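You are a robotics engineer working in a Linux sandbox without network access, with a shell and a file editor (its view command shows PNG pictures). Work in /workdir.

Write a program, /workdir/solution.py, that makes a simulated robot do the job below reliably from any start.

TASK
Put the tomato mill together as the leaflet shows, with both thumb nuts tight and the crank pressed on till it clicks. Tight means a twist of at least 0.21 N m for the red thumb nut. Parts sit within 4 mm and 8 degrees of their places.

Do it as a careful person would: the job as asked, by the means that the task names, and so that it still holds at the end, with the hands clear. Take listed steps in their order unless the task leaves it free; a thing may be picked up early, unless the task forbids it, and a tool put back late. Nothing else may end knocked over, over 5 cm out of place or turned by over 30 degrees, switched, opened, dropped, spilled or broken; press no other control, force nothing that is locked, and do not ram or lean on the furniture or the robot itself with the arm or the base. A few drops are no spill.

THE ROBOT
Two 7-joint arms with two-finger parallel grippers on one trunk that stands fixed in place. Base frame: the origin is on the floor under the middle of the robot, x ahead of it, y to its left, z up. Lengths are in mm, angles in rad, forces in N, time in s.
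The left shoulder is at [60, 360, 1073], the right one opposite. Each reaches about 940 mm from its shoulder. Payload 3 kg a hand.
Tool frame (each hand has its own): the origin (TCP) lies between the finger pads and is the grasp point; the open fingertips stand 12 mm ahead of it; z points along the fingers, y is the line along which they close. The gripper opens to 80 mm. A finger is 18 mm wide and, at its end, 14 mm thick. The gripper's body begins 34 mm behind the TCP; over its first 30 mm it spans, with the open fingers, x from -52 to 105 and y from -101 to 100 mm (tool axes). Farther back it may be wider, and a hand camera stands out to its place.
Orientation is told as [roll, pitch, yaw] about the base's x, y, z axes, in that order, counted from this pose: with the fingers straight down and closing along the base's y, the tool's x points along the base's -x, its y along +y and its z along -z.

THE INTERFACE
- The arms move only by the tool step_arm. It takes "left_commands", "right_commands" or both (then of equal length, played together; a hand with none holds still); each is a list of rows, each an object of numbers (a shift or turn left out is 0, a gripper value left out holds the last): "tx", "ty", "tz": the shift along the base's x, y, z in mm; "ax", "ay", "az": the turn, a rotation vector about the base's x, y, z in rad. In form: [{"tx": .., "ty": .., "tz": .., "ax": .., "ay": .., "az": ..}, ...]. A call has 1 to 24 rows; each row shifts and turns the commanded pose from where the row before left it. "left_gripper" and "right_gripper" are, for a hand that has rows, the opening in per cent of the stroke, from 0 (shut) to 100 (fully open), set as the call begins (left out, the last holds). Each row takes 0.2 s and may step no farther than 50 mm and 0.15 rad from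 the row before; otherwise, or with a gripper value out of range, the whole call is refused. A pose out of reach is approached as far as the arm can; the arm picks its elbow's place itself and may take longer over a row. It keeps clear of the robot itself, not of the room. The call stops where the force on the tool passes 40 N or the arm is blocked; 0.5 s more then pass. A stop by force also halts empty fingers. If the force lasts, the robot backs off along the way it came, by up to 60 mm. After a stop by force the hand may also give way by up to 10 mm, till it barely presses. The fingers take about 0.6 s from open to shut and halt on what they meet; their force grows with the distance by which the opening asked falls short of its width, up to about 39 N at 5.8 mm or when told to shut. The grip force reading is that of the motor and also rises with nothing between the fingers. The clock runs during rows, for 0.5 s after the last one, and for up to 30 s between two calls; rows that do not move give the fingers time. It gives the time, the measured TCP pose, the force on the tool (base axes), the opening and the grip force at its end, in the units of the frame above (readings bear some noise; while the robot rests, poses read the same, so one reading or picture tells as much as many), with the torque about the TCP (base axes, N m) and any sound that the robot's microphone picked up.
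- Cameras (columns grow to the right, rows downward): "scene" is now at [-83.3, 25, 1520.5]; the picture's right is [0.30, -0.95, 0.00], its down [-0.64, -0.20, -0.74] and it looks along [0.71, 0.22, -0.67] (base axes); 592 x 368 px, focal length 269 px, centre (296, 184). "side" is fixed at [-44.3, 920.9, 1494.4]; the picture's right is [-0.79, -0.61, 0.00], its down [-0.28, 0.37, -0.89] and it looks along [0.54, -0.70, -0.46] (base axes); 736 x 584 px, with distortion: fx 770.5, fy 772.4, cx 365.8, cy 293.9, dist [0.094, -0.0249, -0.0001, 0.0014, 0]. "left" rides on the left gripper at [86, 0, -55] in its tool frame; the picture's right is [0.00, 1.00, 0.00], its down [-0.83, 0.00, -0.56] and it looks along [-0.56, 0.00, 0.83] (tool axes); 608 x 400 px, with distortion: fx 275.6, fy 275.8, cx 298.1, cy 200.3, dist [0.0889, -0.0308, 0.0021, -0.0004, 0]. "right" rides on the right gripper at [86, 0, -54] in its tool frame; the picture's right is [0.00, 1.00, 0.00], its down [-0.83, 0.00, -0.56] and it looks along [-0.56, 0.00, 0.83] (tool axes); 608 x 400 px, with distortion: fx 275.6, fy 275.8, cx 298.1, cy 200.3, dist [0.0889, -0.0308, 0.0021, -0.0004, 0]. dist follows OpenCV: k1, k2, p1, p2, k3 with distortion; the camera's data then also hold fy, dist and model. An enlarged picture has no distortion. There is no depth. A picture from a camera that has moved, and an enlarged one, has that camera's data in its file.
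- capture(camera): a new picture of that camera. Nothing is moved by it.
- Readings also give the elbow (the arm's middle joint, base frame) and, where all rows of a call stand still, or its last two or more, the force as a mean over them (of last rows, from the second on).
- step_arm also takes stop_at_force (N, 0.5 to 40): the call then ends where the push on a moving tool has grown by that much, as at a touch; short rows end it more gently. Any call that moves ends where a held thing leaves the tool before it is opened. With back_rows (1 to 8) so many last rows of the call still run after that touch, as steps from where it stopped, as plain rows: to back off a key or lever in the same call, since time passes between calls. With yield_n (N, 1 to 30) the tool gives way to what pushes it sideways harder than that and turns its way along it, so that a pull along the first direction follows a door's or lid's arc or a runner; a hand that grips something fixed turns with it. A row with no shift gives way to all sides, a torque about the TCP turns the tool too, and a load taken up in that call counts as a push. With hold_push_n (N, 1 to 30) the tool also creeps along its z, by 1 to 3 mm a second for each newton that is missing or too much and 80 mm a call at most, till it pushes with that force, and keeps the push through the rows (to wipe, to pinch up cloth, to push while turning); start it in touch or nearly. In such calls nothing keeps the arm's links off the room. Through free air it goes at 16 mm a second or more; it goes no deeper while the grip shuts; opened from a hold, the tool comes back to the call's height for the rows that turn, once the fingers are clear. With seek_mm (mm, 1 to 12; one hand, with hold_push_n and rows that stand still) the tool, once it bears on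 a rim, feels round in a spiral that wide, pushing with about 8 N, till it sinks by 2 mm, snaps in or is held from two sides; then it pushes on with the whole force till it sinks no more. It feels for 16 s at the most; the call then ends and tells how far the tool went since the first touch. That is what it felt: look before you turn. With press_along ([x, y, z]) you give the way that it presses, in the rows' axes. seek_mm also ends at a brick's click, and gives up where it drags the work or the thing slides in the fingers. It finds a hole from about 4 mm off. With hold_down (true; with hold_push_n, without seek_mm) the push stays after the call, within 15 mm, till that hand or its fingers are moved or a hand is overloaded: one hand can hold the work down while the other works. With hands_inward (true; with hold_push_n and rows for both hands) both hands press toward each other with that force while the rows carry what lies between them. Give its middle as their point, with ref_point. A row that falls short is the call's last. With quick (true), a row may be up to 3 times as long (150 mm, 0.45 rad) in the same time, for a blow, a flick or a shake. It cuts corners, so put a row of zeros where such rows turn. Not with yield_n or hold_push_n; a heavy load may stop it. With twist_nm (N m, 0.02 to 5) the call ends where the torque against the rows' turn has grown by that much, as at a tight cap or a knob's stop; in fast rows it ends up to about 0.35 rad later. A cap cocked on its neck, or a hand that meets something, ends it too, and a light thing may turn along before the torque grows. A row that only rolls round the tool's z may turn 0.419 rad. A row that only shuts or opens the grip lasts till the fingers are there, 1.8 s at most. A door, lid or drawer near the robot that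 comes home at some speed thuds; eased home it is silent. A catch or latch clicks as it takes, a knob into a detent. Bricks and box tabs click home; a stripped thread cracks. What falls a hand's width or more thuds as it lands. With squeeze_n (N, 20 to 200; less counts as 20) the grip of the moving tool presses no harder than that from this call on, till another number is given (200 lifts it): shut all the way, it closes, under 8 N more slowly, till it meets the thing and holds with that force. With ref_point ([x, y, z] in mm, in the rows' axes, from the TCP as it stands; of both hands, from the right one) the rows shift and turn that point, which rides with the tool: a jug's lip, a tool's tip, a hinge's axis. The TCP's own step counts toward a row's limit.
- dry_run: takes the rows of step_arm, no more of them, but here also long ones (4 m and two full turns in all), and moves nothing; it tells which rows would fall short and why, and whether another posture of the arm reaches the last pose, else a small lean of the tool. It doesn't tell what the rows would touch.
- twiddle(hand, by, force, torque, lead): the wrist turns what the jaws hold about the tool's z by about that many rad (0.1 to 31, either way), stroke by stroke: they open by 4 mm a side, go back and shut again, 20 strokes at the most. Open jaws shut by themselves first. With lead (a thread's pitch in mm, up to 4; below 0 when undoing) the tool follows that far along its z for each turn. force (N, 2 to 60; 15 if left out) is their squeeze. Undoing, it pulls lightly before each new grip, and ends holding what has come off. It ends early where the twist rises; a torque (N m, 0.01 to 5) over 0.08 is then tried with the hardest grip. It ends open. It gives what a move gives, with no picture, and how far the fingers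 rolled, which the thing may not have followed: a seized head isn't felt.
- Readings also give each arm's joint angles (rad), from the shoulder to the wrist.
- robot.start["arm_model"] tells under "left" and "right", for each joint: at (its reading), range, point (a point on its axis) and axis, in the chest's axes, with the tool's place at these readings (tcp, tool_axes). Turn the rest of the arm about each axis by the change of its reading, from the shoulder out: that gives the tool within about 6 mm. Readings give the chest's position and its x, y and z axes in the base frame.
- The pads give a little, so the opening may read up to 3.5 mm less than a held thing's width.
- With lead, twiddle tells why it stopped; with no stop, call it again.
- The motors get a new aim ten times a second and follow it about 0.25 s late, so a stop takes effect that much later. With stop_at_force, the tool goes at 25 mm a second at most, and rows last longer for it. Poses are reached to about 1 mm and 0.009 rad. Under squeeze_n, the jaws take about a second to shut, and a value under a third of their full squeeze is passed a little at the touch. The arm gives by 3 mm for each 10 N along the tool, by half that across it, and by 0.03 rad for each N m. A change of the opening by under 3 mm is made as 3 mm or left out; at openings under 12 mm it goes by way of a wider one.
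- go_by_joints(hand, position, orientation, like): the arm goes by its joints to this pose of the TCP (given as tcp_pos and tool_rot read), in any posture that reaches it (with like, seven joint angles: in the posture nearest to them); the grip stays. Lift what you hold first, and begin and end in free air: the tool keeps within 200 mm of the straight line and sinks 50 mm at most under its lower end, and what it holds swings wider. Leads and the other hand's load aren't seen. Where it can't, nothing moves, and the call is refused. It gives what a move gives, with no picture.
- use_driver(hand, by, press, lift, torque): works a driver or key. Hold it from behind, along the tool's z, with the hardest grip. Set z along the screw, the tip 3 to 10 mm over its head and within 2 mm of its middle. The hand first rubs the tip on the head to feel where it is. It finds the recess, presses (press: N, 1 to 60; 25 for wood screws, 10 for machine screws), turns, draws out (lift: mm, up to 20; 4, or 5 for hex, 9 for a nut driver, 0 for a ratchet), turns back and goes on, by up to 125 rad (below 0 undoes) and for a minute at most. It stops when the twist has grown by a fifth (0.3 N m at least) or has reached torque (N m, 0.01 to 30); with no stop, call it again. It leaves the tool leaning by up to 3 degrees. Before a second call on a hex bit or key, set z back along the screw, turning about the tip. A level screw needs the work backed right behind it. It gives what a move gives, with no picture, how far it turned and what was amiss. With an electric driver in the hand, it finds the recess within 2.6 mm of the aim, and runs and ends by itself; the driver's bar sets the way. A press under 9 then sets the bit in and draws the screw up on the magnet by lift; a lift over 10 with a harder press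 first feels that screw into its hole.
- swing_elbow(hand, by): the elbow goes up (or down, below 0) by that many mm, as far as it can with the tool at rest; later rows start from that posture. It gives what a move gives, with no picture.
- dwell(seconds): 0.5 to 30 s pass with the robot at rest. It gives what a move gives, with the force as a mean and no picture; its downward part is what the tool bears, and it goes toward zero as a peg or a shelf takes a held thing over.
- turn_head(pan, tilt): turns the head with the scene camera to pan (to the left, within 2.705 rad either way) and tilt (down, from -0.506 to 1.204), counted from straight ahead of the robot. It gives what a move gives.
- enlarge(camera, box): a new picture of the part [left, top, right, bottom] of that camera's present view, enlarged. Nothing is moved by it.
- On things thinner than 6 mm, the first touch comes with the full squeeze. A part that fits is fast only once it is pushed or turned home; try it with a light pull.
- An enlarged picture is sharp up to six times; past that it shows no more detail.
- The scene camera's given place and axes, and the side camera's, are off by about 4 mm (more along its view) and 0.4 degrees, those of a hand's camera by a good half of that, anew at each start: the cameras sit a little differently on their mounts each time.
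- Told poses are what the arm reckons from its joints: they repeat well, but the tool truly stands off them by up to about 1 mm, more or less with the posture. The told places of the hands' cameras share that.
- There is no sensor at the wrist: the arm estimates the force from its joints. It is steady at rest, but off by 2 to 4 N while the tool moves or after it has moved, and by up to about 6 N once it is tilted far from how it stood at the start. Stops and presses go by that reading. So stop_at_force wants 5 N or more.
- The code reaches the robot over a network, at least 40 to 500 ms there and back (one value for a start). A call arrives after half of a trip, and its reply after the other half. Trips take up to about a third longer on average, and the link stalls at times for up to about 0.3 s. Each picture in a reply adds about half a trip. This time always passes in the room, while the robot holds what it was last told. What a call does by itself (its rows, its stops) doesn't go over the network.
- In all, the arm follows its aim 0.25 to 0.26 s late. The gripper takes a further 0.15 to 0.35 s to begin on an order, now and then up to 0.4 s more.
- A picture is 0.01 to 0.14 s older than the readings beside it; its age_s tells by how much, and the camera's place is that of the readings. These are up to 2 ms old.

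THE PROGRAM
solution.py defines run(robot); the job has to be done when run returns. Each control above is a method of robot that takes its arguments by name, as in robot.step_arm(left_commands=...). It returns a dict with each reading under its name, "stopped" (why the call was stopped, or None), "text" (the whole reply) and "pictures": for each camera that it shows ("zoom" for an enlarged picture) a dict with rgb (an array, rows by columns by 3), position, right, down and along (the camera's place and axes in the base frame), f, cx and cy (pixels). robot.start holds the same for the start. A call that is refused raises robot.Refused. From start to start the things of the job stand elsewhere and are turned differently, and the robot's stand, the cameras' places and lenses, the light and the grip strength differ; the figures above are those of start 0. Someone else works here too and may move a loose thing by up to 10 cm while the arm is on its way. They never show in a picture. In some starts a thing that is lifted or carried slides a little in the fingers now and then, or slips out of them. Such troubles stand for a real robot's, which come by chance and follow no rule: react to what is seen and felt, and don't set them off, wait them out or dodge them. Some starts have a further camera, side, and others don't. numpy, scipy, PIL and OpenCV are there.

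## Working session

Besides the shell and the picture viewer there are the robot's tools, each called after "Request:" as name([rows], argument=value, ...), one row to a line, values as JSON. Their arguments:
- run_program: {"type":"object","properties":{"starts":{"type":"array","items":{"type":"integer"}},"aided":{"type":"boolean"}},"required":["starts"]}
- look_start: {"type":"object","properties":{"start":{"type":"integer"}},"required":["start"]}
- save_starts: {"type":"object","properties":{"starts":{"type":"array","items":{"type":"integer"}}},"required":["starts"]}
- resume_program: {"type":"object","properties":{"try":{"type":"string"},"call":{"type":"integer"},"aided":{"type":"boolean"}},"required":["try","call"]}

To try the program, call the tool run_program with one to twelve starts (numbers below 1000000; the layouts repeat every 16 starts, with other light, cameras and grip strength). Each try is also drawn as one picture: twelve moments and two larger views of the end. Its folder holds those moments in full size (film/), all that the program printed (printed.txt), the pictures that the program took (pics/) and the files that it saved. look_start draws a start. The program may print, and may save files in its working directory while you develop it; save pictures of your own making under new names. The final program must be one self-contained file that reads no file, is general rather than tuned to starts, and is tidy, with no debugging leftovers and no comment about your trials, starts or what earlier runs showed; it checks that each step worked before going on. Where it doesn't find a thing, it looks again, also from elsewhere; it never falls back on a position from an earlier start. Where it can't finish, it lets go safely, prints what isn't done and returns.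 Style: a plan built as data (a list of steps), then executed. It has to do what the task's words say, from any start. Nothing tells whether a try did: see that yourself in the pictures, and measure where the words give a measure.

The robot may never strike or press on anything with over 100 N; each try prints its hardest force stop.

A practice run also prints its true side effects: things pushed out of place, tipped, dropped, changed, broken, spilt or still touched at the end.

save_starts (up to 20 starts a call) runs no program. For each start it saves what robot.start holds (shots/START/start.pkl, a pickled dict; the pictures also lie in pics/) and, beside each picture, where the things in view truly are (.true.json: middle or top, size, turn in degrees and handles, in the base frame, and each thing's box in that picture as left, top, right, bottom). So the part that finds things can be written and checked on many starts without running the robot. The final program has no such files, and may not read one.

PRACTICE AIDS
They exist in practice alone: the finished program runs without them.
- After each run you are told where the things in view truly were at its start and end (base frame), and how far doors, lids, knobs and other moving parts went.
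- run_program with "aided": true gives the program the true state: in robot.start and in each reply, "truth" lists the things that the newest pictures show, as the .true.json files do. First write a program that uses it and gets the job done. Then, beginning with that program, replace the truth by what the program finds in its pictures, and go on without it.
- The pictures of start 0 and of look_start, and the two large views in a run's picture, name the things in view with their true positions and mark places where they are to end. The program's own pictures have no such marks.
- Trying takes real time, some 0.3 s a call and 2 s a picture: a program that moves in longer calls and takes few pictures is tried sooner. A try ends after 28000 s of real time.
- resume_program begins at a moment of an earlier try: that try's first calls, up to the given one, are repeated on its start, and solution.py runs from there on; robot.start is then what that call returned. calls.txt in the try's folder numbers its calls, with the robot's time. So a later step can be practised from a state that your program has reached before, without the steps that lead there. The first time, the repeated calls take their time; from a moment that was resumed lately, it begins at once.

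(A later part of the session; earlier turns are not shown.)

```bash
cd /workdir && cat src/i_job.py; cat dev/x_log.py; cat dev/lib.py dev/ev.py dev/ov.py build.sh
```

```text
# ---------------------------------------------------------------- fastening

THREAD, PITCH, TIGHT = 6.0, 1.0, 0.3  # how far a nut runs down its stud, how far a turn, and the twist to aim at
CATCH = 1.5  # how far the crank sinks as it clicks


def screw_down(arm):
    """Run the nut between the jaws down its stud; tells whether it has proved tight."""
    rolled = 0.0
    for _ in range(7):
        reply = arm.twiddle(by=20.0, lead=PITCH, torque=TIGHT)
        rolled += reply['fingers rolled']
        if reply['stopped'] and arm.proof_twist(TIGHT) > TIGHT - 0.05:
            return True
        if rolled > (THREAD + 3) / PITCH * 2 * math.pi:
            break
    return False


def press_on(arm):
    """Press the crank between the jaws down its shaft; tells whether it was heard to click."""
    for push in (26.0, 30.0, 30.0):
        arm.play([{}] * 10, hold_push_n=push)
        if arm.reply.get('heard') in ('snap', 'click'):
            return True
    return False


# ---------------------------------------------------------------- handling

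ATTEMPTS = 14


@dataclass
class Mark:
    """A feature of the mill that a part goes onto: whose it is, its shape, and its top in that thing's frame."""
    owner: str
    mesh: Mesh
    top: tuple


def sighted_top(mark, T, views):
    """Where the lines of sight to a mark meet, with its owner near pose T; the last view counts most."""
    top, weights, pull, count = apply(T, mark.top), 0.05 * np.eye(3), np.zeros(3), 0
    for view in views:
        seen, sure = fit(mark.mesh, T, [view], (1.5,) * 3, (0.003,) * 3, about=mark.top)
        if sure > SURE:
            ray = unit(top - view.eye)
            weight = (np.eye(3) - np.outer(ray, ray)) * (2 if view is views[-1] else 1)
            weights, pull, count = weights + weight, pull + weight @ (apply(seen, mark.top) - top), count + 1
    if 2 * count < max(len(views), 1):
        raise Setback(f'the {mark.owner} is not where it was')
    return top + np.linalg.solve(weights, pull)


def clamped(load):
    """The load as flat pads leave it: in the middle between them, and square to them."""
    T, hold = load.pose, load.hold
    side = unit(Y - T[:3, 2] * T[1, 2]) if hold.round else T[:3, 1] * np.sign(T[1, 1])
    middle = apply(T, (hold.x, 0, np.clip(inverse(T)[2, 3], *hold.span)))
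    return replace(load, pose=nudged(T, np.r_[-middle[1] * Y, rotvec(swing(side, Y))], middle))


class Job(Bench):
    """The handling of the parts."""

    def __init__(self, robot):
        super().__init__(robot)
        self.fast, self.failed = set(), []

    def sight_marks(self, arm, marks, facing):
        """The tops of the marks for this arm, seen from just above the first with the hand facing three ways."""
        space, boxes, views = self.space(), hand_boxes(STROKE), [[] for _ in marks]
        tops = [apply(self.poses[mark.owner], mark.top) for mark in marks]
        yaw = math.atan2(-facing[1, 0], -facing[0, 0])
        for sides in ((1.5, 0.8, 2.3), (-1.5, -0.8, -2.3), (0.0, 0.4, -0.4)):
            poses = (pose(tops[0] + rise * Z, heading(yaw + side)) for rise in (32, 55, 80) for side in sides)
            over = next((T for T in poses if space.effort(arm, [T], boxes, 14.0) is not None), None)
            if over is None:
                continue
            self.travel(arm, over)
            for mark, top, seen in zip(marks, tops, views):
                if arm.sees(top):
                    view = arm.zoom(top - 8 * Z, 20)
                    view.hidden_by = view.hand + self.solids(mark.owner)
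                    seen += [view] * (len(view.outline(mark.mesh, self.poses[mark.owner], 100)[0]) > 25)
        return [sighted_top(mark, self.poses[mark.owner], seen) for mark, seen in zip(marks, views)]

    def confirm(self, arm, name, within):
        """Check with one view that a thing has stayed where it was; gives the shift that the view suggests."""
        mesh, T = MESHES[kind_of(name)], self.poses[name]
        view = arm.zoom(apply(T, mesh.middle), mesh.radius + 10)
        view.hidden_by = view.hand + self.solids(name)
        seen, sure = fit(mesh, T, [view], (1.5, 1.5, 0.3), (0.3 / mesh.radius,) * 3)
        shift = apply(seen, mesh.middle) - apply(T, mesh.middle)
        if sure < SURE or np.linalg.norm(shift) > within:
            raise Setback(f'the {name} is not where it was')
        return shift

    def grip(self, move):
        """Close the pads on a part where it lies."""
        arm, name = move.arm, move.load.name
        arm.jaws(move.opening)
        self.travel(arm, move.pick @ pose(-STANDOFF * Z))
        shift = self.confirm(arm, name, 4.0)
        goal, T = shifted(move.pick, shift), shifted(self.poses[name], shift)
        if not arm.follow([goal @ pose(-22 * Z)], 5.0, stop_at_force=TOUCH):
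            arm.home_in(goal @ pose(-22 * Z))
            arm.advance(22 * goal[:3, 2], 3.0)
        if arm.is_at(goal, 4.0):
            arm.jaws(0)
            arm.load = clamped(replace(move.load, pose=inverse(arm.tool) @ T))
        if not arm.holds():
            arm.load = None
            arm.jaws(move.opening)
            arm.follow([goal @ pose(-STANDOFF * Z)], 12.0)
            raise Setback(f'the fingers did not get the {name}')
        del self.poses[name]
        self.overview = None

    def take(self, move):
        """Grip a part and lift it: straight up, or the way the hand came if there is no room above."""
        self.grip(move)
        arm = move.arm
        free = self.space().line_is_free(arm.aim, 30 * Z, hand_boxes(arm.gap), SNUG / 2)
        arm.follow([shifted(arm.aim, 30 * (Z if free else -arm.aim[:3, 2]))], 8.0)
        arm.check_load()

    def sight_load(self, arm):
        """Find how the load sits between the pads."""
        load = arm.load
        mesh, pinch = MESHES[kind_of(load.name)], inverse(load.pose)[:3, 3]
        view = arm.zoom(apply(arm.tool @ load.pose, mesh.middle), min(mesh.radius, 70) + 8)
        view.hidden_by = view.hand[:1]
        (T, sure), (slid, surer) = (fit(mesh, view.tool @ load.pose, [view], (slip, 0.3, slip),
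                                        (0.01, slip / 40, 0.01), view.tool, pinch) for slip in (1.0, 5.0))
        if max(sure, surer) < SURE:
            raise Setback(f'the {load.name} does not sit well in the hand')
        load.pose = inverse(view.tool) @ (slid if surer > sure + 0.05 else T)

    def release(self, arm):
        """Count the load among the things that lie still."""
        if arm.load:
            self.poses[arm.load.name], arm.load = arm.tool @ arm.load.pose, None

    def let_go(self, arm):
        """Open the jaws and draw the hand back."""
        self.release(arm)
        arm.jaws(arm.gap + 11)
        arm.follow([arm.aim @ pose(-STANDOFF * Z)], 12.0)

    def set_down(self, arm, leave):
        self.travel(arm, shifted(leave, 30 * Z))
        arm.advance(leave[:3, 3] - arm.tool[:3, 3], 2.5)
        arm.check_load()
        self.let_go(arm)

    def mount(self, step, move):
        """Take a part, bring it over its place and lower it on."""
        arm, bowl = move.arm, self.poses['bowl']
        tops = self.sight_marks(arm, step.marks, move.leave) if step.marks else [apply(bowl, STUD_TOP * Z)]
        up, along = bowl[:3, 2], None
        if len(tops) == 3:
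            tops, along = [tops[0], (tops[1] + tops[2]) / 2], unit(tops[2] - tops[1])
        planned = inverse(bowl) @ move.leave @ move.load.pose
        seat = tops[-1] + up * (planned[2, 3] + step.run - apply(inverse(bowl), tops[-1])[2])
        self.take(move)
        self.travel(arm, shifted(move.leave, up * (CLEAR - planned[2, 3])))
        self.sight_load(arm)
        if askew(arm.load) > step.askew + 0.08:
            raise Setback(f'the {step.name} has turned in the hand')
        self.confirm(arm, 'bowl', 4.0)
        held = arm.tool @ arm.load.pose
        R = swing(held[:3, 2], up) @ held[:3, :3]
        if along is not None:
            along = along - up * (along @ up)
            R = swing(R[:, 0], along * np.sign(R[:, 0] @ along)) @ R
        for top in tops:
            self.enter(arm, pose(top, R), top is not tops[0])
        self.lower(arm, pose(seat, R))

    def enter(self, arm, T, threaded):
        """Bring the load to just above pose T: across and then down, or, if it is lined up on the shaft, down first."""
        tool, up = T @ pose(2.5 * Z) @ inverse(arm.load.pose), T[:3, 2]
        if threaded:
            self.lower(arm, arm.tool @ arm.load.pose @ pose(Z * (up @ (tool - arm.tool)[:3, 3])))
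        stopped = arm.follow([shifted(tool, up * (up @ (arm.aim - tool)[:3, 3])), tool], 4.0, stop_at_force=TOUCH)
        arm.check_load()
        if stopped:
            raise Setback(f'the {arm.load.name} caught on its way down')
        arm.home_in(tool, arm.load.pose[:3, 3])

    def lower(self, arm, T):
        """Lower the load to pose T, feeling for the way in if it bears on a rim."""
        def short():
            return T[:3, 2] @ (arm.tool @ arm.load.pose - T)[:3, 3]

        arm.advance(-max(short(), 0.0) * T[:3, 2], 2.0)
        arm.check_load()
        if short() > 2.5:
            arm.play([{}] * 3, hold_push_n=8.0, seek_mm=3.0, press_along=list(-T[:3, 2]))
            arm.check_load()
        if short() > 2.5:
            raise Setback(f'the {arm.load.name} does not go down')

    def finish(self, step, arm):
        """Fasten the load, if the step asks for that, and leave it."""
        self.release(arm)
        if step.fasten and step.fasten(arm):
            self.fast.add(step.name)
        self.let_go(arm)
        if step.fasten:
            self.locate('bowl', arm)

    def offset(self, step):
        """A part's pose as seen from its seat."""
        return inverse(self.poses['bowl'] @ pose(step.seat)) @ self.poses[step.name]

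    def seated(self, step, above=0.0):
        """Whether a part is on its seat, or straight over it by no more than above."""
        off = self.offset(step)
        across = abs(off[1, 0]) if step.name == 'bar' else 0.0
        return (np.linalg.norm(off[:2, 3]) < 4.5 and -3.0 < off[2, 3] < 3.0 + above
                and angle_between(off[:3, 2], Z) < 0.11 and across < 0.03)

    def fasten_again(self, step):
        """Take hold of a part that is already on its stud or shaft, and go on with it there."""
        move = best_move(self.space(step.name), self.arms, step.name, self.poses[step.name],
                         lambda load: askew(load) < 0.01 and load.hold.x == 0, lambda arm, load: (0.0, None), [])
        if move is None:
            raise Setback(f'no hand can get at the {step.name}')
        self.grip(move)
        self.finish(step, move.arm)

    def attempt(self, step):
        """Look at a part, and tick it off if it is home; else make the next move with it."""
        self.locate(step.name)
        if self.seated(step) and (step.name in self.fast or not step.fasten):
            self.fitted.append(step.name)
        elif step.fasten and self.seated(step, step.run):
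            self.fasten_again(step)
        else:
            self.fast.discard(step.name)
            move = choose_move(self, step, self.failed)
            self.failed.append(move)
            if move.fits:
                self.locate('bowl', move.arm)
                self.mount(step, move)
                self.finish(step, move.arm)
            else:
                self.take(move)
                self.set_down(move.arm, move.leave)

    def put_aside(self, arm):
        """Set a hand's load down on a clear spot."""
        space, load = self.space(), arm.load
        spots = free_spots(space, self.poses['board'], MESHES[kind_of(load.name)].radius, arm, arm)
        found = setting_down(space, arm, load, [load.pose[:3, 2], load.up], spots)
        if found is None:
            raise Setback(f'there is no clear spot for the {load.name}')
        self.set_down(arm, found[1])

    def free_hands(self):
        """Put down what is still held: on a clear spot, or failing that on whatever is under it."""
        for arm in self.arms:
            for _ in range(3):
                with suppress(Setback):
                    if arm.load:
                        self.put_aside(arm)
            if arm.load:
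                arm.advance(Z * (BOARD_TOP - BOARD_THICKNESS - arm.tool[2, 3]), 4.0)
                self.let_go(arm)

    def carry_out(self, plan):
        """Work through the plan; gives the steps that are left undone."""
        for step in plan:
            self.failed = []
            for _ in range(ATTEMPTS):
                try:
                    self.attempt(step)
                except (Setback, self.robot.Refused) as setback:
                    print(f'{step.name}: {setback}')
                    self.free_hands()
                    with suppress(Setback):
                        self.locate('bowl')
                if step.name in self.fitted:
                    break
            else:
                break
        return [step for step in plan if step.name not in self.fitted]


# ---------------------------------------------------------------- the plan

@dataclass
class Step:
    """One part to fit: its seat in the bowl's frame, and the marks that it goes over in turn."""
    name: str
    seat: tuple
    marks: list
    fasten: object = None  # what makes it fast
    run: float = 0.0  # how far it goes down as it is made fast
    askew: float = 0.0  # how far the fingers may lean from the part's upright
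    fall: float = 0.0  # how far above its seat it may be let go, where the hand has no room lower down
    facing: float = 0.0  # what it is worth to have it point the way the leaflet draws it


HUB = Mark('disc', Mesh(lathe([(11, 3.2), (11, 17.1), (10.1, 18), (5.5, 18), (4.6, 17.1), (4.6, 0)], hollow=True)),
           (0, 0, 18))
SHAFT = Mark('rotor', Mesh(rotor_core()[2]), (0, 0, ROTOR_LENGTH))
BAR_HOLE = Mark('bar', Mesh(bar_solids()[2]), (0, 0, 5))
STUDS = [Mark('bowl', Mesh(stud(side)), (side * STUD_X, 0, STUD_TOP)) for side in (-1, 1)]

PLAN = [
    Step('disc', (0, 0, SEAT), [], fall=26),
    Step('rotor', (0, 0, ROTOR_FOOT), [HUB], askew=0.96, facing=1.0),
    Step('spring', (0, 0, ROTOR_FOOT + 31), [SHAFT], askew=0.52, fall=8),
    Step('bar', (0, 0, EAR), [SHAFT, *STUDS]),
    Step('bush', (0, 0, EAR), [SHAFT, BAR_HOLE], askew=0.35),
    Step('first nut', (-STUD_X, 0, BAR_TOP), STUDS[:1], screw_down, THREAD),
    Step('second nut', (STUD_X, 0, BAR_TOP), STUDS[1:], screw_down, THREAD),
    Step('crank', (0, 0, ROTOR_FOOT + ROTOR_LENGTH - 15), [SHAFT], press_on, CATCH, facing=2.0),
]


def run(robot):
    job, undone = Job(robot), PLAN
    try:
        job.survey()
        undone = job.carry_out(PLAN)
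    except Setback as setback:
        print(setback)
    for arm in job.arms * ('board' in job.poses):
        with suppress(Setback):
            job.park(arm)
    print('Not fitted: ' + ', '.join(step.name for step in undone) if undone else 'The mill is put together.')


# ---- development logging
import pickle,time,os,sys,traceback
np.set_printoptions(precision=2,suppress=True,linewidth=200)
CALLS=[0]; SAVE=[True]; JOB=[None]; NP=[0]
def show(n,T):
    k=kind_of(n); return f"{n} {T[:3,3].round(1)} tilt {math.degrees(angle_between(T[:3,2],Z)):.1f} yaw {math.degrees(math.atan2(T[1,0],T[0,0])):.1f}"
def desc(T): return f"{T[:3,3].round(0)} lean {math.degrees(angle_between(T[:3,2],-Z)):.0f}{'u' if T[2,0]>0.05 else 'd' if T[2,0]<-0.05 else ''} yaw {math.degrees(math.atan2(-T[1,0],-T[0,0])):.0f}"
def say(*a):
    with open('log.txt','a') as f: print(f'[{CALLS[0]}]',*a,file=f)
def overlay(tag,views,mesh,T):
    if not SAVE[0]: return
    ims=[]
    for v in views[:6]:
        im=v.rgb.copy()
        try:
            for p in np.rint(v.outline(mesh,T,700)[1]).astype(int): im[p[1],p[0]]=(0,255,0)
        except Exception: pass
        ims.append(cv2.resize(im,(608,400))[::-1,::-1,::-1])
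    if ims:
        while len(ims)>3 and len(ims)%3: ims.append(ims[0]*0)
        im=np.hstack(ims) if len(ims)<=3 else np.vstack([np.hstack(ims[:3]),np.hstack(ims[3:])])
        cv2.imwrite(f'o{CALLS[0]:04d}_{NP[0]}_{tag}.jpg',im); NP[0]+=1
class Proxy:
    def __init__(s,r): s._r=r; s.start=r.start; s.Refused=r.Refused
    def __getattr__(s,k):
        f=getattr(s._r,k)
        def g(**kw):
            CALLS[0]+=1; r=f(**kw)
            if k not in('enlarge','capture'):
                h=kw.get('hand') or ('left' if 'left_commands' in kw else 'right'); rows=kw.get(h+'_commands',[])
                with open('all.txt','a') as fl: print(CALLS[0],k,h,len(rows),np.round([sum(x.get(c,0) for x in rows) for c in ROW_KEYS[:3]],1),{a:b for a,b in kw.items() if a in('stop_at_force','left_gripper','right_gripper')},r[h+'_tcp_pos'],r[h+'_tool_rot'],'F',r[h+'_force'],'gap',r[h+'_finger_gap'],r['stopped'] and r['stopped'][:100],r.get('heard',''),file=fl)
            if k in('twiddle','dwell') or 'hold_push_n' in kw or 'twist_nm' in kw or (k=='step_arm' and r['stopped']) or 'heard' in r:
                h=kw.get('hand') or ('left' if 'left_commands' in kw else 'right')
                extra={a:(b.split('): ')[-1][:90] if isinstance(b,str) else b) for a,b in r.items() if not a.startswith(('left','right','chest','head','stopped in')) and a not in('text','pictures','truth','time')}
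                say('   *',k,[a for a in kw if a in('hold_push_n','seek_mm','stop_at_force')],h,r[h+'_tcp_pos'],'F',r[h+'_force'],'M',r[h+'_wrist_torque'],'gap',r[h+'_finger_gap'],extra)
            return r
        return g
_id=identify
def identify(kind,guess,views):
    T,s=_id(kind,guess,views); say('  id',f'{s:.2f}',show(kind,T))
    if s<0.5: overlay('id_'+kind,views,MESHES[kind],T)
    return T,s
_fit=fit
def fit(mesh,T,views,*a,**k):
    T2,s=_fit(mesh,T,views,*a,**k); who=sys._getframe(1).f_code.co_qualname
    if who.startswith(('Job.','sighted_top')):
        who=who.split('.')[1] if '.' in who else 'mark'; p=np.asarray(k.get('about',a[3] if len(a)>3 else mesh.middle)); d=apply(T2,p)-apply(T,p); r=np.degrees(rotvec(T2[:3,:3]@T[:3,:3].T))
        if who=='sight_load': R=views[0].tool[:3,:3]; d,r=d@R,r@R
        say('  ',who,f'{s:.2f} n{len(views)} d',d,'r',r); overlay(who,views,mesh,T2)
    return T2,s
_st=sighted_top
def sighted_top(mark,T,views):
    p=_st(mark,T,views); say('   TOP',mark.owner,p,'d',p-apply(T,mark.top)); return p
_fc=fit_camera
def fit_camera(m,T,v,f):
    m2,T2=_fc(m,T,v,f); d=m2@inverse(m); say('  cal',len(v),d[:3,3],np.degrees(rotvec(d)),show('bowl',T2)); return m2,T2
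_cm=choose_move
def choose_move(b,st,failed):
    name=st.name; t=time.process_time(); m=_cm(b,st,failed); T=m.leave@m.load.pose
    say(f"MOVE {name} {m.arm.name} c{m.cost:.1f} ask {math.degrees(askew(m.load)):.0f} {desc(m.pick)} -> {'FIT' if m.fits else 'relay t%.0f'%math.degrees(angle_between(T[:3,2],Z))} {desc(m.leave)} {time.process_time()-t:.1f}s"); return m
def checkpoint(job,tag):
    pickle.dump(dict(fast=job.fast,poses=job.poses,fitted=job.fitted,arms=[{k:v for k,v in a.__dict__.items() if k not in('robot','reply','load')}|{'load':a.load and (a.load.name,a.load.pose,a.load.hold.__dict__,a.load.up)} for a in job.arms],calls=CALLS[0]),open(f'cp_{CALLS[0]}_{tag}.pkl','wb'))
def restore(robot,path):
    d=pickle.load(open(path,'rb')); job=Job.__new__(Job); job.robot=robot; job.poses=d['poses']; job.fitted=d['fitted']; job.overview=None; job.fast=d.get('fast',set()); job.failed=[]; job.arms=[]; CALLS[0]=d['calls']
    for s in d['arms']:
        a=Arm.__new__(Arm); a.__dict__.update(s); a.robot=robot
        if a.load: a.load=Load(a.load[0],a.load[1],Hold(**a.load[2]),*a.load[3:])
        job.arms.append(a); a.reply=robot.start
    return job
_do=Job.attempt
def attempt(self,step):
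    say('STEP',step.name); checkpoint(self,step.name.replace(' ','_'))
    try: _do(self,step)
    except Exception as e: say('SETBACK',repr(e)); raise
    if step.name in self.fitted: say('FITTED',show(step.name,self.offset(step)))
Job.attempt=attempt
_lg=Job.release
def release(self,arm):
    if arm.load: say('   release',show(arm.load.name,inverse(self.poses['bowl'])@arm.tool@arm.load.pose),'F',arm.force,'gap',arm.gap)
    return _lg(self,arm)
Job.release=release
_run=run
def run(robot):
    try: _run(Proxy(robot))
    except Exception: traceback.print_exc(file=sys.stdout)
    import resource; print('end cpu',round(time.process_time()),'MB',resource.getrusage(resource.RUSAGE_SELF).ru_maxrss//1000)
def snap(arm,tag,point=None,radius=25):
    v=arm.zoom(apply(arm.tool,(0,0,8)) if point is None else point,radius); cv2.imwrite(f'o{CALLS[0]:04d}_{tag}.jpg',cv2.resize(v.rgb,(608,400))[::-1,::-1,::-1]); return v
_roll=Arm.roll; _pt=Arm.proof_twist; ROLLS=[]
def roll(self,by):
    r=_roll(self,by); ROLLS.append(round(float(r),2)); return r
def proof_twist(self,t):
    ROLLS.clear(); r=_pt(self,t); say('   proof',round(r,3),ROLLS[1:7],ROLLS[7:]); return r
Arm.roll=roll; Arm.proof_twist=proof_twist
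import glob,pickle,time,sys,os,json
import numpy as np
np.set_printoptions(precision=2,suppress=True,linewidth=200)
for _f in sorted(glob.glob('/workdir/src/*.py')):
    exec(compile(open(_f).read(),_f,'exec'),globals())
def load(p): return pickle.load(open(p+'.pkl','rb'))
def draw(view,things,count=1200,col=(0,255,0),rot=True,scale=1):
    im=view.rgb.copy()
    if scale!=1: im=cv2.resize(im,None,fx=scale,fy=scale,interpolation=cv2.INTER_CUBIC)
    for m,T in things:
        _,px,_,w=view.outline(m,T,count)
        for p,ww in zip(px,w):
            q=np.rint((p+0.5)*scale-0.5).astype(int)
            im[q[1],q[0]]=col if ww==1 else (0,200,255)
    return im[::-1,::-1].copy() if rot else im
def sheet(ims,cols=3,path='/tmp/a.png',labels=None):
    h=max(i.shape[0] for i in ims); w=max(i.shape[1] for i in ims)
    W=np.zeros((h*((len(ims)+cols-1)//cols),w*cols,3),np.uint8)
    for k,i in enumerate(ims):
        i=np.ascontiguousarray(i)
        if labels: cv2.putText(i,str(labels[k]),(3,14),0,0.45,(255,255,0),1,cv2.LINE_AA)
        W[h*(k//cols):h*(k//cols)+i.shape[0],w*(k%cols):w*(k%cols)+i.shape[1]]=i
    cv2.imwrite(path,W[:,:,::-1])
def tri(obs):
    """obs: (view,(u,v) in the 180-degree turned picture)"""
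    A=np.zeros((3,3));b=np.zeros(3);rs=[]
    for v,p in obs:
        p=v.size-1-np.array(p,float)
        r=unit(v.camera[:3,:3]@np.r_[(p-v.centre)/v.focal,1]); M=np.eye(3)-np.outer(r,r); A+=M;b+=M@v.eye;rs.append((M,v.eye))
    P=np.linalg.solve(A,b); return P,[round(float(np.linalg.norm(M@(P-e))),2) for M,e in rs]
def mkview(d):
    v=View.__new__(View); v.camera=d['camera']; v.focal=d['focal']; v.centre=d['centre']; v.rgb=d['rgb']; v.size=np.array(v.rgb.shape[1::-1]); v.maps={}
    v.hidden_by=[(Mesh(*finger_solids(80)),d['tool'])] if d.get('tool') is not None else []
    v.hand=v.masked=v.hidden_by; v.tool=d.get('tool')
    return v
def dataset(s):
    d=load(f'/workdir/data/{s}'); return {k:(mkview(v) if k!='truth' else v) for k,v in d.items()}
def tname(t): return t['name'].split()[-1]
def restore(path,robot=None):
    d=pickle.load(open(path,'rb')); job=Job.__new__(Job); job.robot=robot; job.poses=d['poses']; job.fitted=d['fitted']; job.overview=None; job.fast=d.get('fast',set()); job.failed=[]; job.arms=[]
    for s in d['arms']:
        a=Arm.__new__(Arm); a.__dict__.update(s); a.robot=robot
        if a.load: a.load=Load(a.load[0],a.load[1],Hold(**a.load[2]),*a.load[3:])
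        job.arms.append(a)
    return job
def desc(T): return f"{T[:3,3].round(0)} lean {math.degrees(angle_between(T[:3,2],-Z)):.0f}{'u' if T[2,0]>0.05 else 'd' if T[2,0]<-0.05 else ''} yaw {math.degrees(math.atan2(-T[1,0],-T[0,0])):.0f}"
import sys,glob,re
for d in sorted(sum((glob.glob(f'/workdir/runs/{p}*') for p in sys.argv[1:]),[])):
    out=[];step=''
    for l in open(d+'/log.txt'):
        n=l.split(']')[0][1:]
        if ' STEP ' in l: step=l.split('STEP ')[1].strip()
        if 'seek_mm' in l: out.append(f'{n}:seek({step})')
        if 'HOP' in l: out.append(f'{n}:hop({step})')
        if 'SETBACK' in l: out.append(f'{n}:'+l.split("Setback('")[-1][4:34].strip("')\n"))
        if 'relay' in l: out.append(f'r({step})')
    print(d.split('/')[-1],' '.join(out)[:420])
import sys,glob,cv2,numpy as np
d=sys.argv[1]; ims=[]
for pat in sys.argv[2:]:
    for f in sorted(glob.glob(f'/workdir/runs/{d}*/o*{pat}*.jpg')):
        im=cv2.imread(f)
        for y in range(0,im.shape[0],400):
            for x in range(0,im.shape[1],608):
                t=im[y:y+400,x:x+608].copy()
                if t.max()>30: cv2.putText(t,f.split('/')[-1][:-4],(3,14),0,0.5,(0,255,255),1,cv2.LINE_AA); ims.append(t)
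cols=3 if len(ims)>4 else 2
while len(ims)%cols: ims.append(ims[0]*0)
W=np.vstack([np.hstack(ims[k:k+cols]) for k in range(0,len(ims),cols)])
cv2.imwrite('/tmp/a.png',W)
#!/bin/bash
# ./build.sh [extra dev file]
cd /workdir; cat src/*.py $1 > solution.py; python3 -m py_compile solution.py; date
```

```bash
cd /workdir && ls runs | tail -30; python3 dev/ev.py 026; grep -n "spring" runs/026_start7/log.txt | head -40; echo; grep -n "spring" runs/026_start8/log.txt | head -70
```

```text
013_start11
014_start11
015_start27
016_start11
017_start11
018_start11
019_start11
020_start11
021_start11
022_start11
023_start11
024_start0
024_start1
024_start2
024_start3
024_start4
024_start5
025_start0
025_start1
025_start3
025_start4
025_start5
026_start10
026_start12
026_start13
026_start14
026_start6
026_start7
026_start8
026_start9
026_start10 413:and can get at the spring r(spring) 460:spring is not where it was 490:spring is not where it was r(spring) 507:spring is not where it was r(spring) 525:spring is not where it was r(spring) 543:spring is not where it was r(spring) 559:spring is not where it was r(spring) 604:spring is not where it was r(spring) 620:spring is not where it was 647:spring is not where it was r(spring) 663:spring is not where it was 
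026_start12 170:left hand did not get there (N r(spring) 326:seek(spring) 326:spring does not go down r(spring) r(spring) 626:seek(bush) 755:seek(second nut) r(crank)
026_start13 r(bush) r(bush) 389:seek(bush) r(crank)
026_start14 312:and can get at the bar 320:and can get at the bar 328:and can get at the bar 336:and can get at the bar 344:and can get at the bar 352:and can get at the bar 360:and can get at the bar 368:and can get at the bar 376:and can get at the bar 384:and can get at the bar 392:and can get at the bar 400:and can get at the bar 408:and can get at the bar
026_start6 357:seek(bush) 386:right hand did not get there ( 424:and can get at the first nut 433:and can get at the first nut 442:and can get at the first nut 451:and can get at the first nut 460:and can get at the first nut 469:and can get at the first nut 478:and can get at the first nut 487:and can get at the first nut 496:and can get at the first nut 505:and can get at the first nut 514:and can get at the first nut 523:and
026_start7 232:seek(rotor) r(spring) 456:seek(bush) r(second nut) 615:seek(second nut) r(crank)
026_start8 r(spring) r(spring) r(spring) r(spring) r(spring) 561:seek(spring) 561:spring does not go down 725:seek(bush) r(crank)
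026_start9 351:seek(bush) r(bush) r(crank) 604:crank has slipped out r(crank) 692:seek(crank) r(crank) 720:right hand did not get there (
14:[141]   id 0.66 spring [392.9 356.9 754.3] tilt 0.0 yaw 0.5
46:[239] STEP spring
47:[244]   id 0.71 spring [392.9 356.8 754.8] tilt 0.0 yaw 0.7
48:[244] MOVE spring left c1.0 ask 0 [393. 357. 792.] lean 0 yaw -150 -> FIT [522.  10. 893.] lean 0 yaw -106 1.3s
58:[279]    release spring [  1.1  -0.7 103.6] tilt 0.2 yaw 135.0 F [ 0.8 -1.3 -0.2] gap 15.1
59:[281] STEP spring
60:[286]   id 0.69 spring [519.9   9.4 855.1] tilt 0.0 yaw 39.0
61:[286] MOVE spring left c1.0 ask 0 [520.   9. 892.] lean 0 yaw -135 -> relay t0 [427. 243. 789.] lean 0 yaw -90 1.3s
64:[301]    release spring [-231.8  -96.8    0.6] tilt 0.2 yaw 174.5 F [ 0.3 -1.8 -0.9] gap 15.8
65:[303] STEP spring
66:[308]   id 0.65 spring [426.  244.1 754.9] tilt 0.0 yaw 84.5
67:[308] MOVE spring left c0.6 ask 0 [426. 244. 792.] lean 0 yaw -135 -> FIT [522.  10. 893.] lean 0 yaw -130 1.2s
77:[344]    release spring [  0.6  -0.4 100.9] tilt 0.1 yaw 179.9 F [ 1.6 -1.4  0.1] gap 15.8
78:[346] STEP spring
79:[351]   id 0.71 spring [520.5   9.2 854.5] tilt 0.0 yaw 92.2
80:[351] FITTED spring [ 0.3 -1.2  3. ] tilt 0.1 yaw -177.3

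11:[101]   id 0.65 spring [687.7 368.3 753.2] tilt 0.0 yaw 2.8
42:[194] STEP spring
43:[199]   id 0.73 spring [687.  367.5 754.9] tilt 0.0 yaw 1.0
44:[199] MOVE spring left c0.4 ask 0 [687. 368. 792.] lean 0 yaw -150 -> FIT [573.  40. 893.] lean 0 yaw 164 1.4s
54:[236]    release spring [ -0.2   0.4 101.2] tilt 0.1 yaw 45.0 F [-0.6  0.8  2.2] gap 16.1
55:[238] STEP spring
56:[243]   id 0.63 spring [573.7  39.5 856. ] tilt 0.0 yaw -4.6
57:[243] MOVE spring left c0.9 ask 0 [574.  39. 893.] lean 0 yaw -75 -> relay t0 [443. 242. 791.] lean 0 yaw 60 1.2s
60:[258]    release spring [-201.9 -129.6    0.4] tilt 0.2 yaw -139.3 F [-0.3  1.4  2.6] gap 15.2
61:[260] STEP spring
62:[265]   id 0.55 spring [442.2 240.3 754.9] tilt 0.0 yaw -6.2
63:[265] MOVE spring left c0.7 ask 0 [442. 240. 792.] lean 0 yaw 60 -> FIT [573.  40. 893.] lean 0 yaw 171 1.3s
73:[301]    release spring [ -0.6   0.1 103.8] tilt 0.1 yaw -164.4 F [-0.6  1.6  1.9] gap 15.2
74:[303] STEP spring
75:[308]   id 0.63 spring [574.7  39.8 855.8] tilt 0.0 yaw 108.6
76:[308] MOVE spring left c0.9 ask 0 [575.  40. 893.] lean 0 yaw -105 -> relay t0 [443. 242. 791.] lean 0 yaw 60 1.2s
79:[323]    release spring [-201.9 -129.6    0.4] tilt 0.1 yaw 3.4 F [0.1 2.3 2.5] gap 15.2
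80:[325] STEP spring
81:[330]   id 0.59 spring [441.6 239.9 755.3] tilt 0.0 yaw -82.2
82:[330] MOVE spring left c0.7 ask 0 [442. 240. 792.] lean 0 yaw 180 -> FIT [573.  40. 893.] lean 0 yaw 22 1.4s
92:[365]    release spring [ -1.4  -0.3 103. ] tilt 0.1 yaw -150.1 F [-0.2  2.4  1.4] gap 15.8
93:[367] STEP spring
94:[372]   id 0.70 spring [571.9  40.1 855.3] tilt 0.0 yaw -8.5
95:[372] MOVE spring left c1.0 ask 0 [572.  40. 892.] lean 0 yaw -135 -> relay t0 [443. 242. 791.] lean 0 yaw 60 1.2s
98:[387]    release spring [-202.5 -129.1    0. ] tilt 0.4 yaw -83.5 F [1.5 1.3 1.6] gap 15.5
99:[389] STEP spring
100:[394]   id 0.62 spring [441.5 239.4 755. ] tilt 0.0 yaw -3.9
101:[394] MOVE spring left c0.7 ask 0 [441. 239. 792.] lean 0 yaw -135 -> FIT [573.  40. 893.] lean 0 yaw -56 1.4s
111:[428]    release spring [-0.2  0.2 99.8] tilt 0.1 yaw 165.0 F [-1.   0.6  1.2] gap 15.2
112:[430] STEP spring
113:[435]   id 0.63 spring [571.9  40.2 855.9] tilt 0.0 yaw 5.4
114:[435] MOVE spring left c0.8 ask 0 [572.  40. 893.] lean 0 yaw 45 -> relay t0 [443. 242. 791.] lean 0 yaw 60 1.2s
117:[451]    release spring [-202.7 -129.1    0.8] tilt 0.6 yaw 110.3 F [-0.9  1.9  2. ] gap 15.5
118:[453] STEP spring
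119:[458]   id 0.57 spring [444.2 242.7 752.5] tilt 0.0 yaw -1.7
120:[458] MOVE spring left c0.7 ask 0 [444. 243. 790.] lean 0 yaw -90 -> FIT [573.  40. 893.] lean 0 yaw 167 1.5s
130:[496]    release spring [ 0.1 -0.9 99.9] tilt 0.4 yaw -14.8 F [-0.3 -0.3  1.3] gap 15.5
131:[498] STEP spring
132:[503]   id 0.65 spring [573.8  38.6 855.4] tilt 0.0 yaw -6.2
133:[503] MOVE spring left c1.0 ask 0 [574.  39. 892.] lean 0 yaw -15 -> relay t0 [443. 242. 791.] lean 0 yaw 60 1.2s
136:[518]    release spring [-202.4 -129.9    0. ] tilt 0.1 yaw 158.6 F [ 0.  -0.1  2.7] gap 15.5
137:[520] STEP spring
138:[525]   id 0.55 spring [442.9 241.6 752.9] tilt 0.0 yaw 70.1
139:[525] MOVE spring left c0.7 ask 0 [443. 242. 790.] lean 0 yaw -60 -> FIT [573.  40. 893.] lean 0 yaw 5 1.3s
151:[561] SETBACK Setback('the spring does not go down')
152:[565]    release spring [-201.  -129.4   -2.1] tilt 0.1 yaw -169.5 F [-0.9  1.   2.1] gap 15.2
154:[573] STEP spring
155:[578]   id 0.57 spring [440.9 242.2 753.2] tilt 0.0 yaw 2.0
156:[578] MOVE spring left c0.7 ask 0 [441. 242. 790.] lean 0 yaw -15 -> FIT [573.  40. 893.] lean 0 yaw -167 1.3s
166:[613]    release spring [  0.4   1.1 102. ] tilt 0.3 yaw -59.8 F [0.5 1.1 2.3] gap 16.1
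167:[615] STEP spring
168:[620]   id 0.64 spring [574.2  39.3 855.4] tilt 0.0 yaw 8.2
169:[620] FITTED spring [0.9 1.5 2.7] tilt 0.1 yaw 98.2
```

View /workdir/start0/pics/000_scene.png

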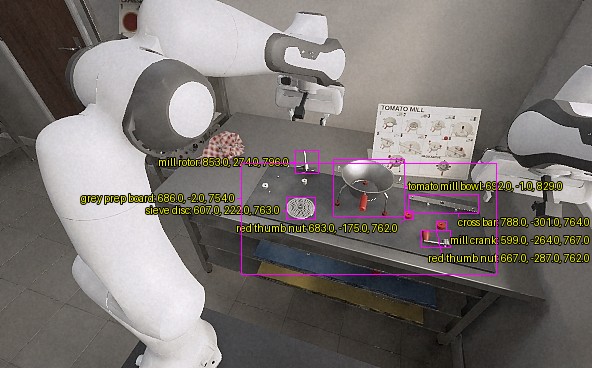

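```bash
cd /workdir && sed -n 42,60p runs/026_start8/log.txt; sed -n 138,169p runs/026_start8/log.txt; ls runs/026_start8 | grep sight_load | head -30; python3 dev/ov.py 026_start8 '02[23]*sight_load' '029*sight_load' '035*sight_load' '055*sight_load'
```

```text
[194] STEP spring
[199]   id 0.73 spring [687.  367.5 754.9] tilt 0.0 yaw 1.0
[199] MOVE spring left c0.4 ask 0 [687. 368. 792.] lean 0 yaw -150 -> FIT [573.  40. 893.] lean 0 yaw 164 1.4s
[204]   id 0.75 bowl [572.7  40.1 754.4] tilt 0.1 yaw -90.0
[213]    mark 0.69 n1 d [ 0.26 -0.01  0.01] r [-0.   -0.11 -0.  ]
[213]    mark 0.86 n1 d [-0.43  0.8  -0.  ] r [-0.08 -0.23  0.  ]
[213]    mark 0.77 n1 d [-0.67  0.01 -0.04] r [ 0.11 -0.08  0.  ]
[213]    TOP rotor [572.88  40.29 922.23] d [-0.19  0.05  0.36]
[217]    confirm 0.76 n1 d [-0.83 -1.03 -0.63] r [-0.22  0.62  0.28]
[228]    sight_load 0.75 n1 d [1.35 0.18 0.46] r [ 0.16 -0.34 -0.03]
[228]    sight_load 0.69 n1 d [1.5  0.17 0.25] r [ 0.18 -0.09 -0.03]
[229]    confirm 0.73 n1 d [-0.45  0.51  0.07] r [-0.03 -0.01 -0.03]
[236]    release spring [ -0.2   0.4 101.2] tilt 0.1 yaw 45.0 F [-0.6  0.8  2.2] gap 16.1
[238] STEP spring
[243]   id 0.63 spring [573.7  39.5 856. ] tilt 0.0 yaw -4.6
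[243] MOVE spring left c0.9 ask 0 [574.  39. 893.] lean 0 yaw -75 -> relay t0 [443. 242. 791.] lean 0 yaw 60 1.2s
[246]    confirm 0.81 n1 d [-0.15 -0.27 -0.85] r [-0.92 -0.16  0.02]
[258]    * step_arm ['stop_at_force'] left [443.0, 241.8, 792.8] F [-0.3, 1.4, 2.6] M [-0.35, 0.04, -0.09] gap 15.2 {'stopped': 'the force on the tool changed by as much as was asked; the commanded pose now lies on the '}
[258]    release spring [-201.9 -129.6    0.4] tilt 0.2 yaw -139.3 F [-0.3  1.4  2.6] gap 15.2
[525]   id 0.55 spring [442.9 241.6 752.9] tilt 0.0 yaw 70.1
[525] MOVE spring left c0.7 ask 0 [443. 242. 790.] lean 0 yaw -60 -> FIT [573.  40. 893.] lean 0 yaw 5 1.3s
[530]   id 0.74 bowl [572.6  40.5 754.4] tilt 0.2 yaw -90.0
[537]    mark 0.83 n1 d [-0.25 -0.15  0.06] r [-0.21 -0.21 -0.  ]
[537]    mark 0.80 n1 d [ 0.32 -0.38  0.27] r [ 0.06 -0.12 -0.  ]
[537]    mark 0.70 n1 d [ 0.16 -0.08  0.27] r [-0.11  0.03  0.01]
[537]    TOP rotor [573.2   40.39 922.2 ] d [ 0.06 -0.14  0.29]
[541]    confirm 0.75 n1 d [ 0.1  -1.11  0.26] r [-0.08 -0.16 -0.17]
[553]    sight_load 0.62 n1 d [ 0.54 -0.11  2.34] r [-0.32 -3.27 -0.07]
[553]    sight_load 0.60 n1 d [ 0.22 -0.05  2.35] r [-0.08 -2.4  -0.02]
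[554]    confirm 0.72 n1 d [ 0.51  0.92 -0.23] r [-0.02  0.04  0.01]
[560]    * step_arm ['stop_at_force'] left [573.5, 40.2, 957.8] F [-1.1, 0.7, 1.0] M [-0.09, -0.02, -0.08] gap 15.2 {'stopped': 'the force on the tool changed by as much as was asked; the commanded pose now lies on the '}
[561]    * step_arm ['hold_push_n', 'seek_mm'] left [576.1, 40.1, 957.8] F [-1.1, 0.9, 7.3] M [-0.02, 0.31, -0.08] gap 15.2 {'stopped': None, 'the left tool went since the first touch': [1.9, 0.0, -0.1]}
[561] SETBACK Setback('the spring does not go down')
[565]    release spring [-201.  -129.4   -2.1] tilt 0.1 yaw -169.5 F [-0.9  1.   2.1] gap 15.2
[573]   id 0.76 bowl [572.8  40.2 754.3] tilt 0.1 yaw -90.0
[573] STEP spring
[578]   id 0.57 spring [440.9 242.2 753.2] tilt 0.0 yaw 2.0
[578] MOVE spring left c0.7 ask 0 [441. 242. 790.] lean 0 yaw -15 -> FIT [573.  40. 893.] lean 0 yaw -167 1.3s
[583]   id 0.74 bowl [572.7  40.4 754.7] tilt 0.1 yaw -90.0
[590]    mark 0.78 n1 d [ 0.88 -0.21 -0.07] r [ 0.05 -0.05 -0.  ]
[590]    mark 0.79 n1 d [-0.63 -0.45 -0.38] r [ 0.11 -0.13  0.  ]
[590]    mark 0.83 n1 d [ 0.12 -0.86 -0.48] r [ 0.08 -0.03 -0.  ]
[590]    TOP rotor [573.46  39.94 922.26] d [ 0.49 -0.67  0.03]
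[594]    confirm 0.75 n1 d [0.3  0.02 0.02] r [-0.13 -0.07 -0.19]
[605]    sight_load 0.71 n1 d [ 0.16  0.17 -0.89] r [ 0.54 -0.32  0.05]
[605]    sight_load 0.70 n1 d [ 0.31  0.14 -1.01] r [ 0.47 -0.29  0.04]
[606]    confirm 0.79 n1 d [-0.43 -0.02 -0.12] r [-0.02  0.   -0.02]
[613]    release spring [  0.4   1.1 102. ] tilt 0.3 yaw -59.8 F [0.5 1.1 2.3] gap 16.1
[615] STEP spring
[620]   id 0.64 spring [574.2  39.3 855.4] tilt 0.0 yaw 8.2
[620] FITTED spring [0.9 1.5 2.7] tilt 0.1 yaw 98.2
o0132_2_sight_load.jpg
o0132_3_sight_load.jpg
o0179_10_sight_load.jpg
o0179_9_sight_load.jpg
o0228_16_sight_load.jpg
o0228_17_sight_load.jpg
o0293_24_sight_load.jpg
o0293_25_sight_load.jpg
o0357_32_sight_load.jpg
o0357_33_sight_load.jpg
o0420_40_sight_load.jpg
o0420_41_sight_load.jpg
o0488_48_sight_load.jpg
o0488_49_sight_load.jpg
o0553_56_sight_load.jpg
o0553_57_sight_load.jpg
o0605_63_sight_load.jpg
o0605_64_sight_load.jpg
o0657_75_sight_load.jpg
o0657_76_sight_load.jpg
o0711_85_sight_load.jpg
o0711_86_sight_load.jpg
o0769_92_sight_load.jpg
o0769_93_sight_load.jpg
o0845_100_sight_load.jpg
o0845_99_sight_load.jpg
o0940_107_sight_load.jpg
o0940_108_sight_load.jpg
```

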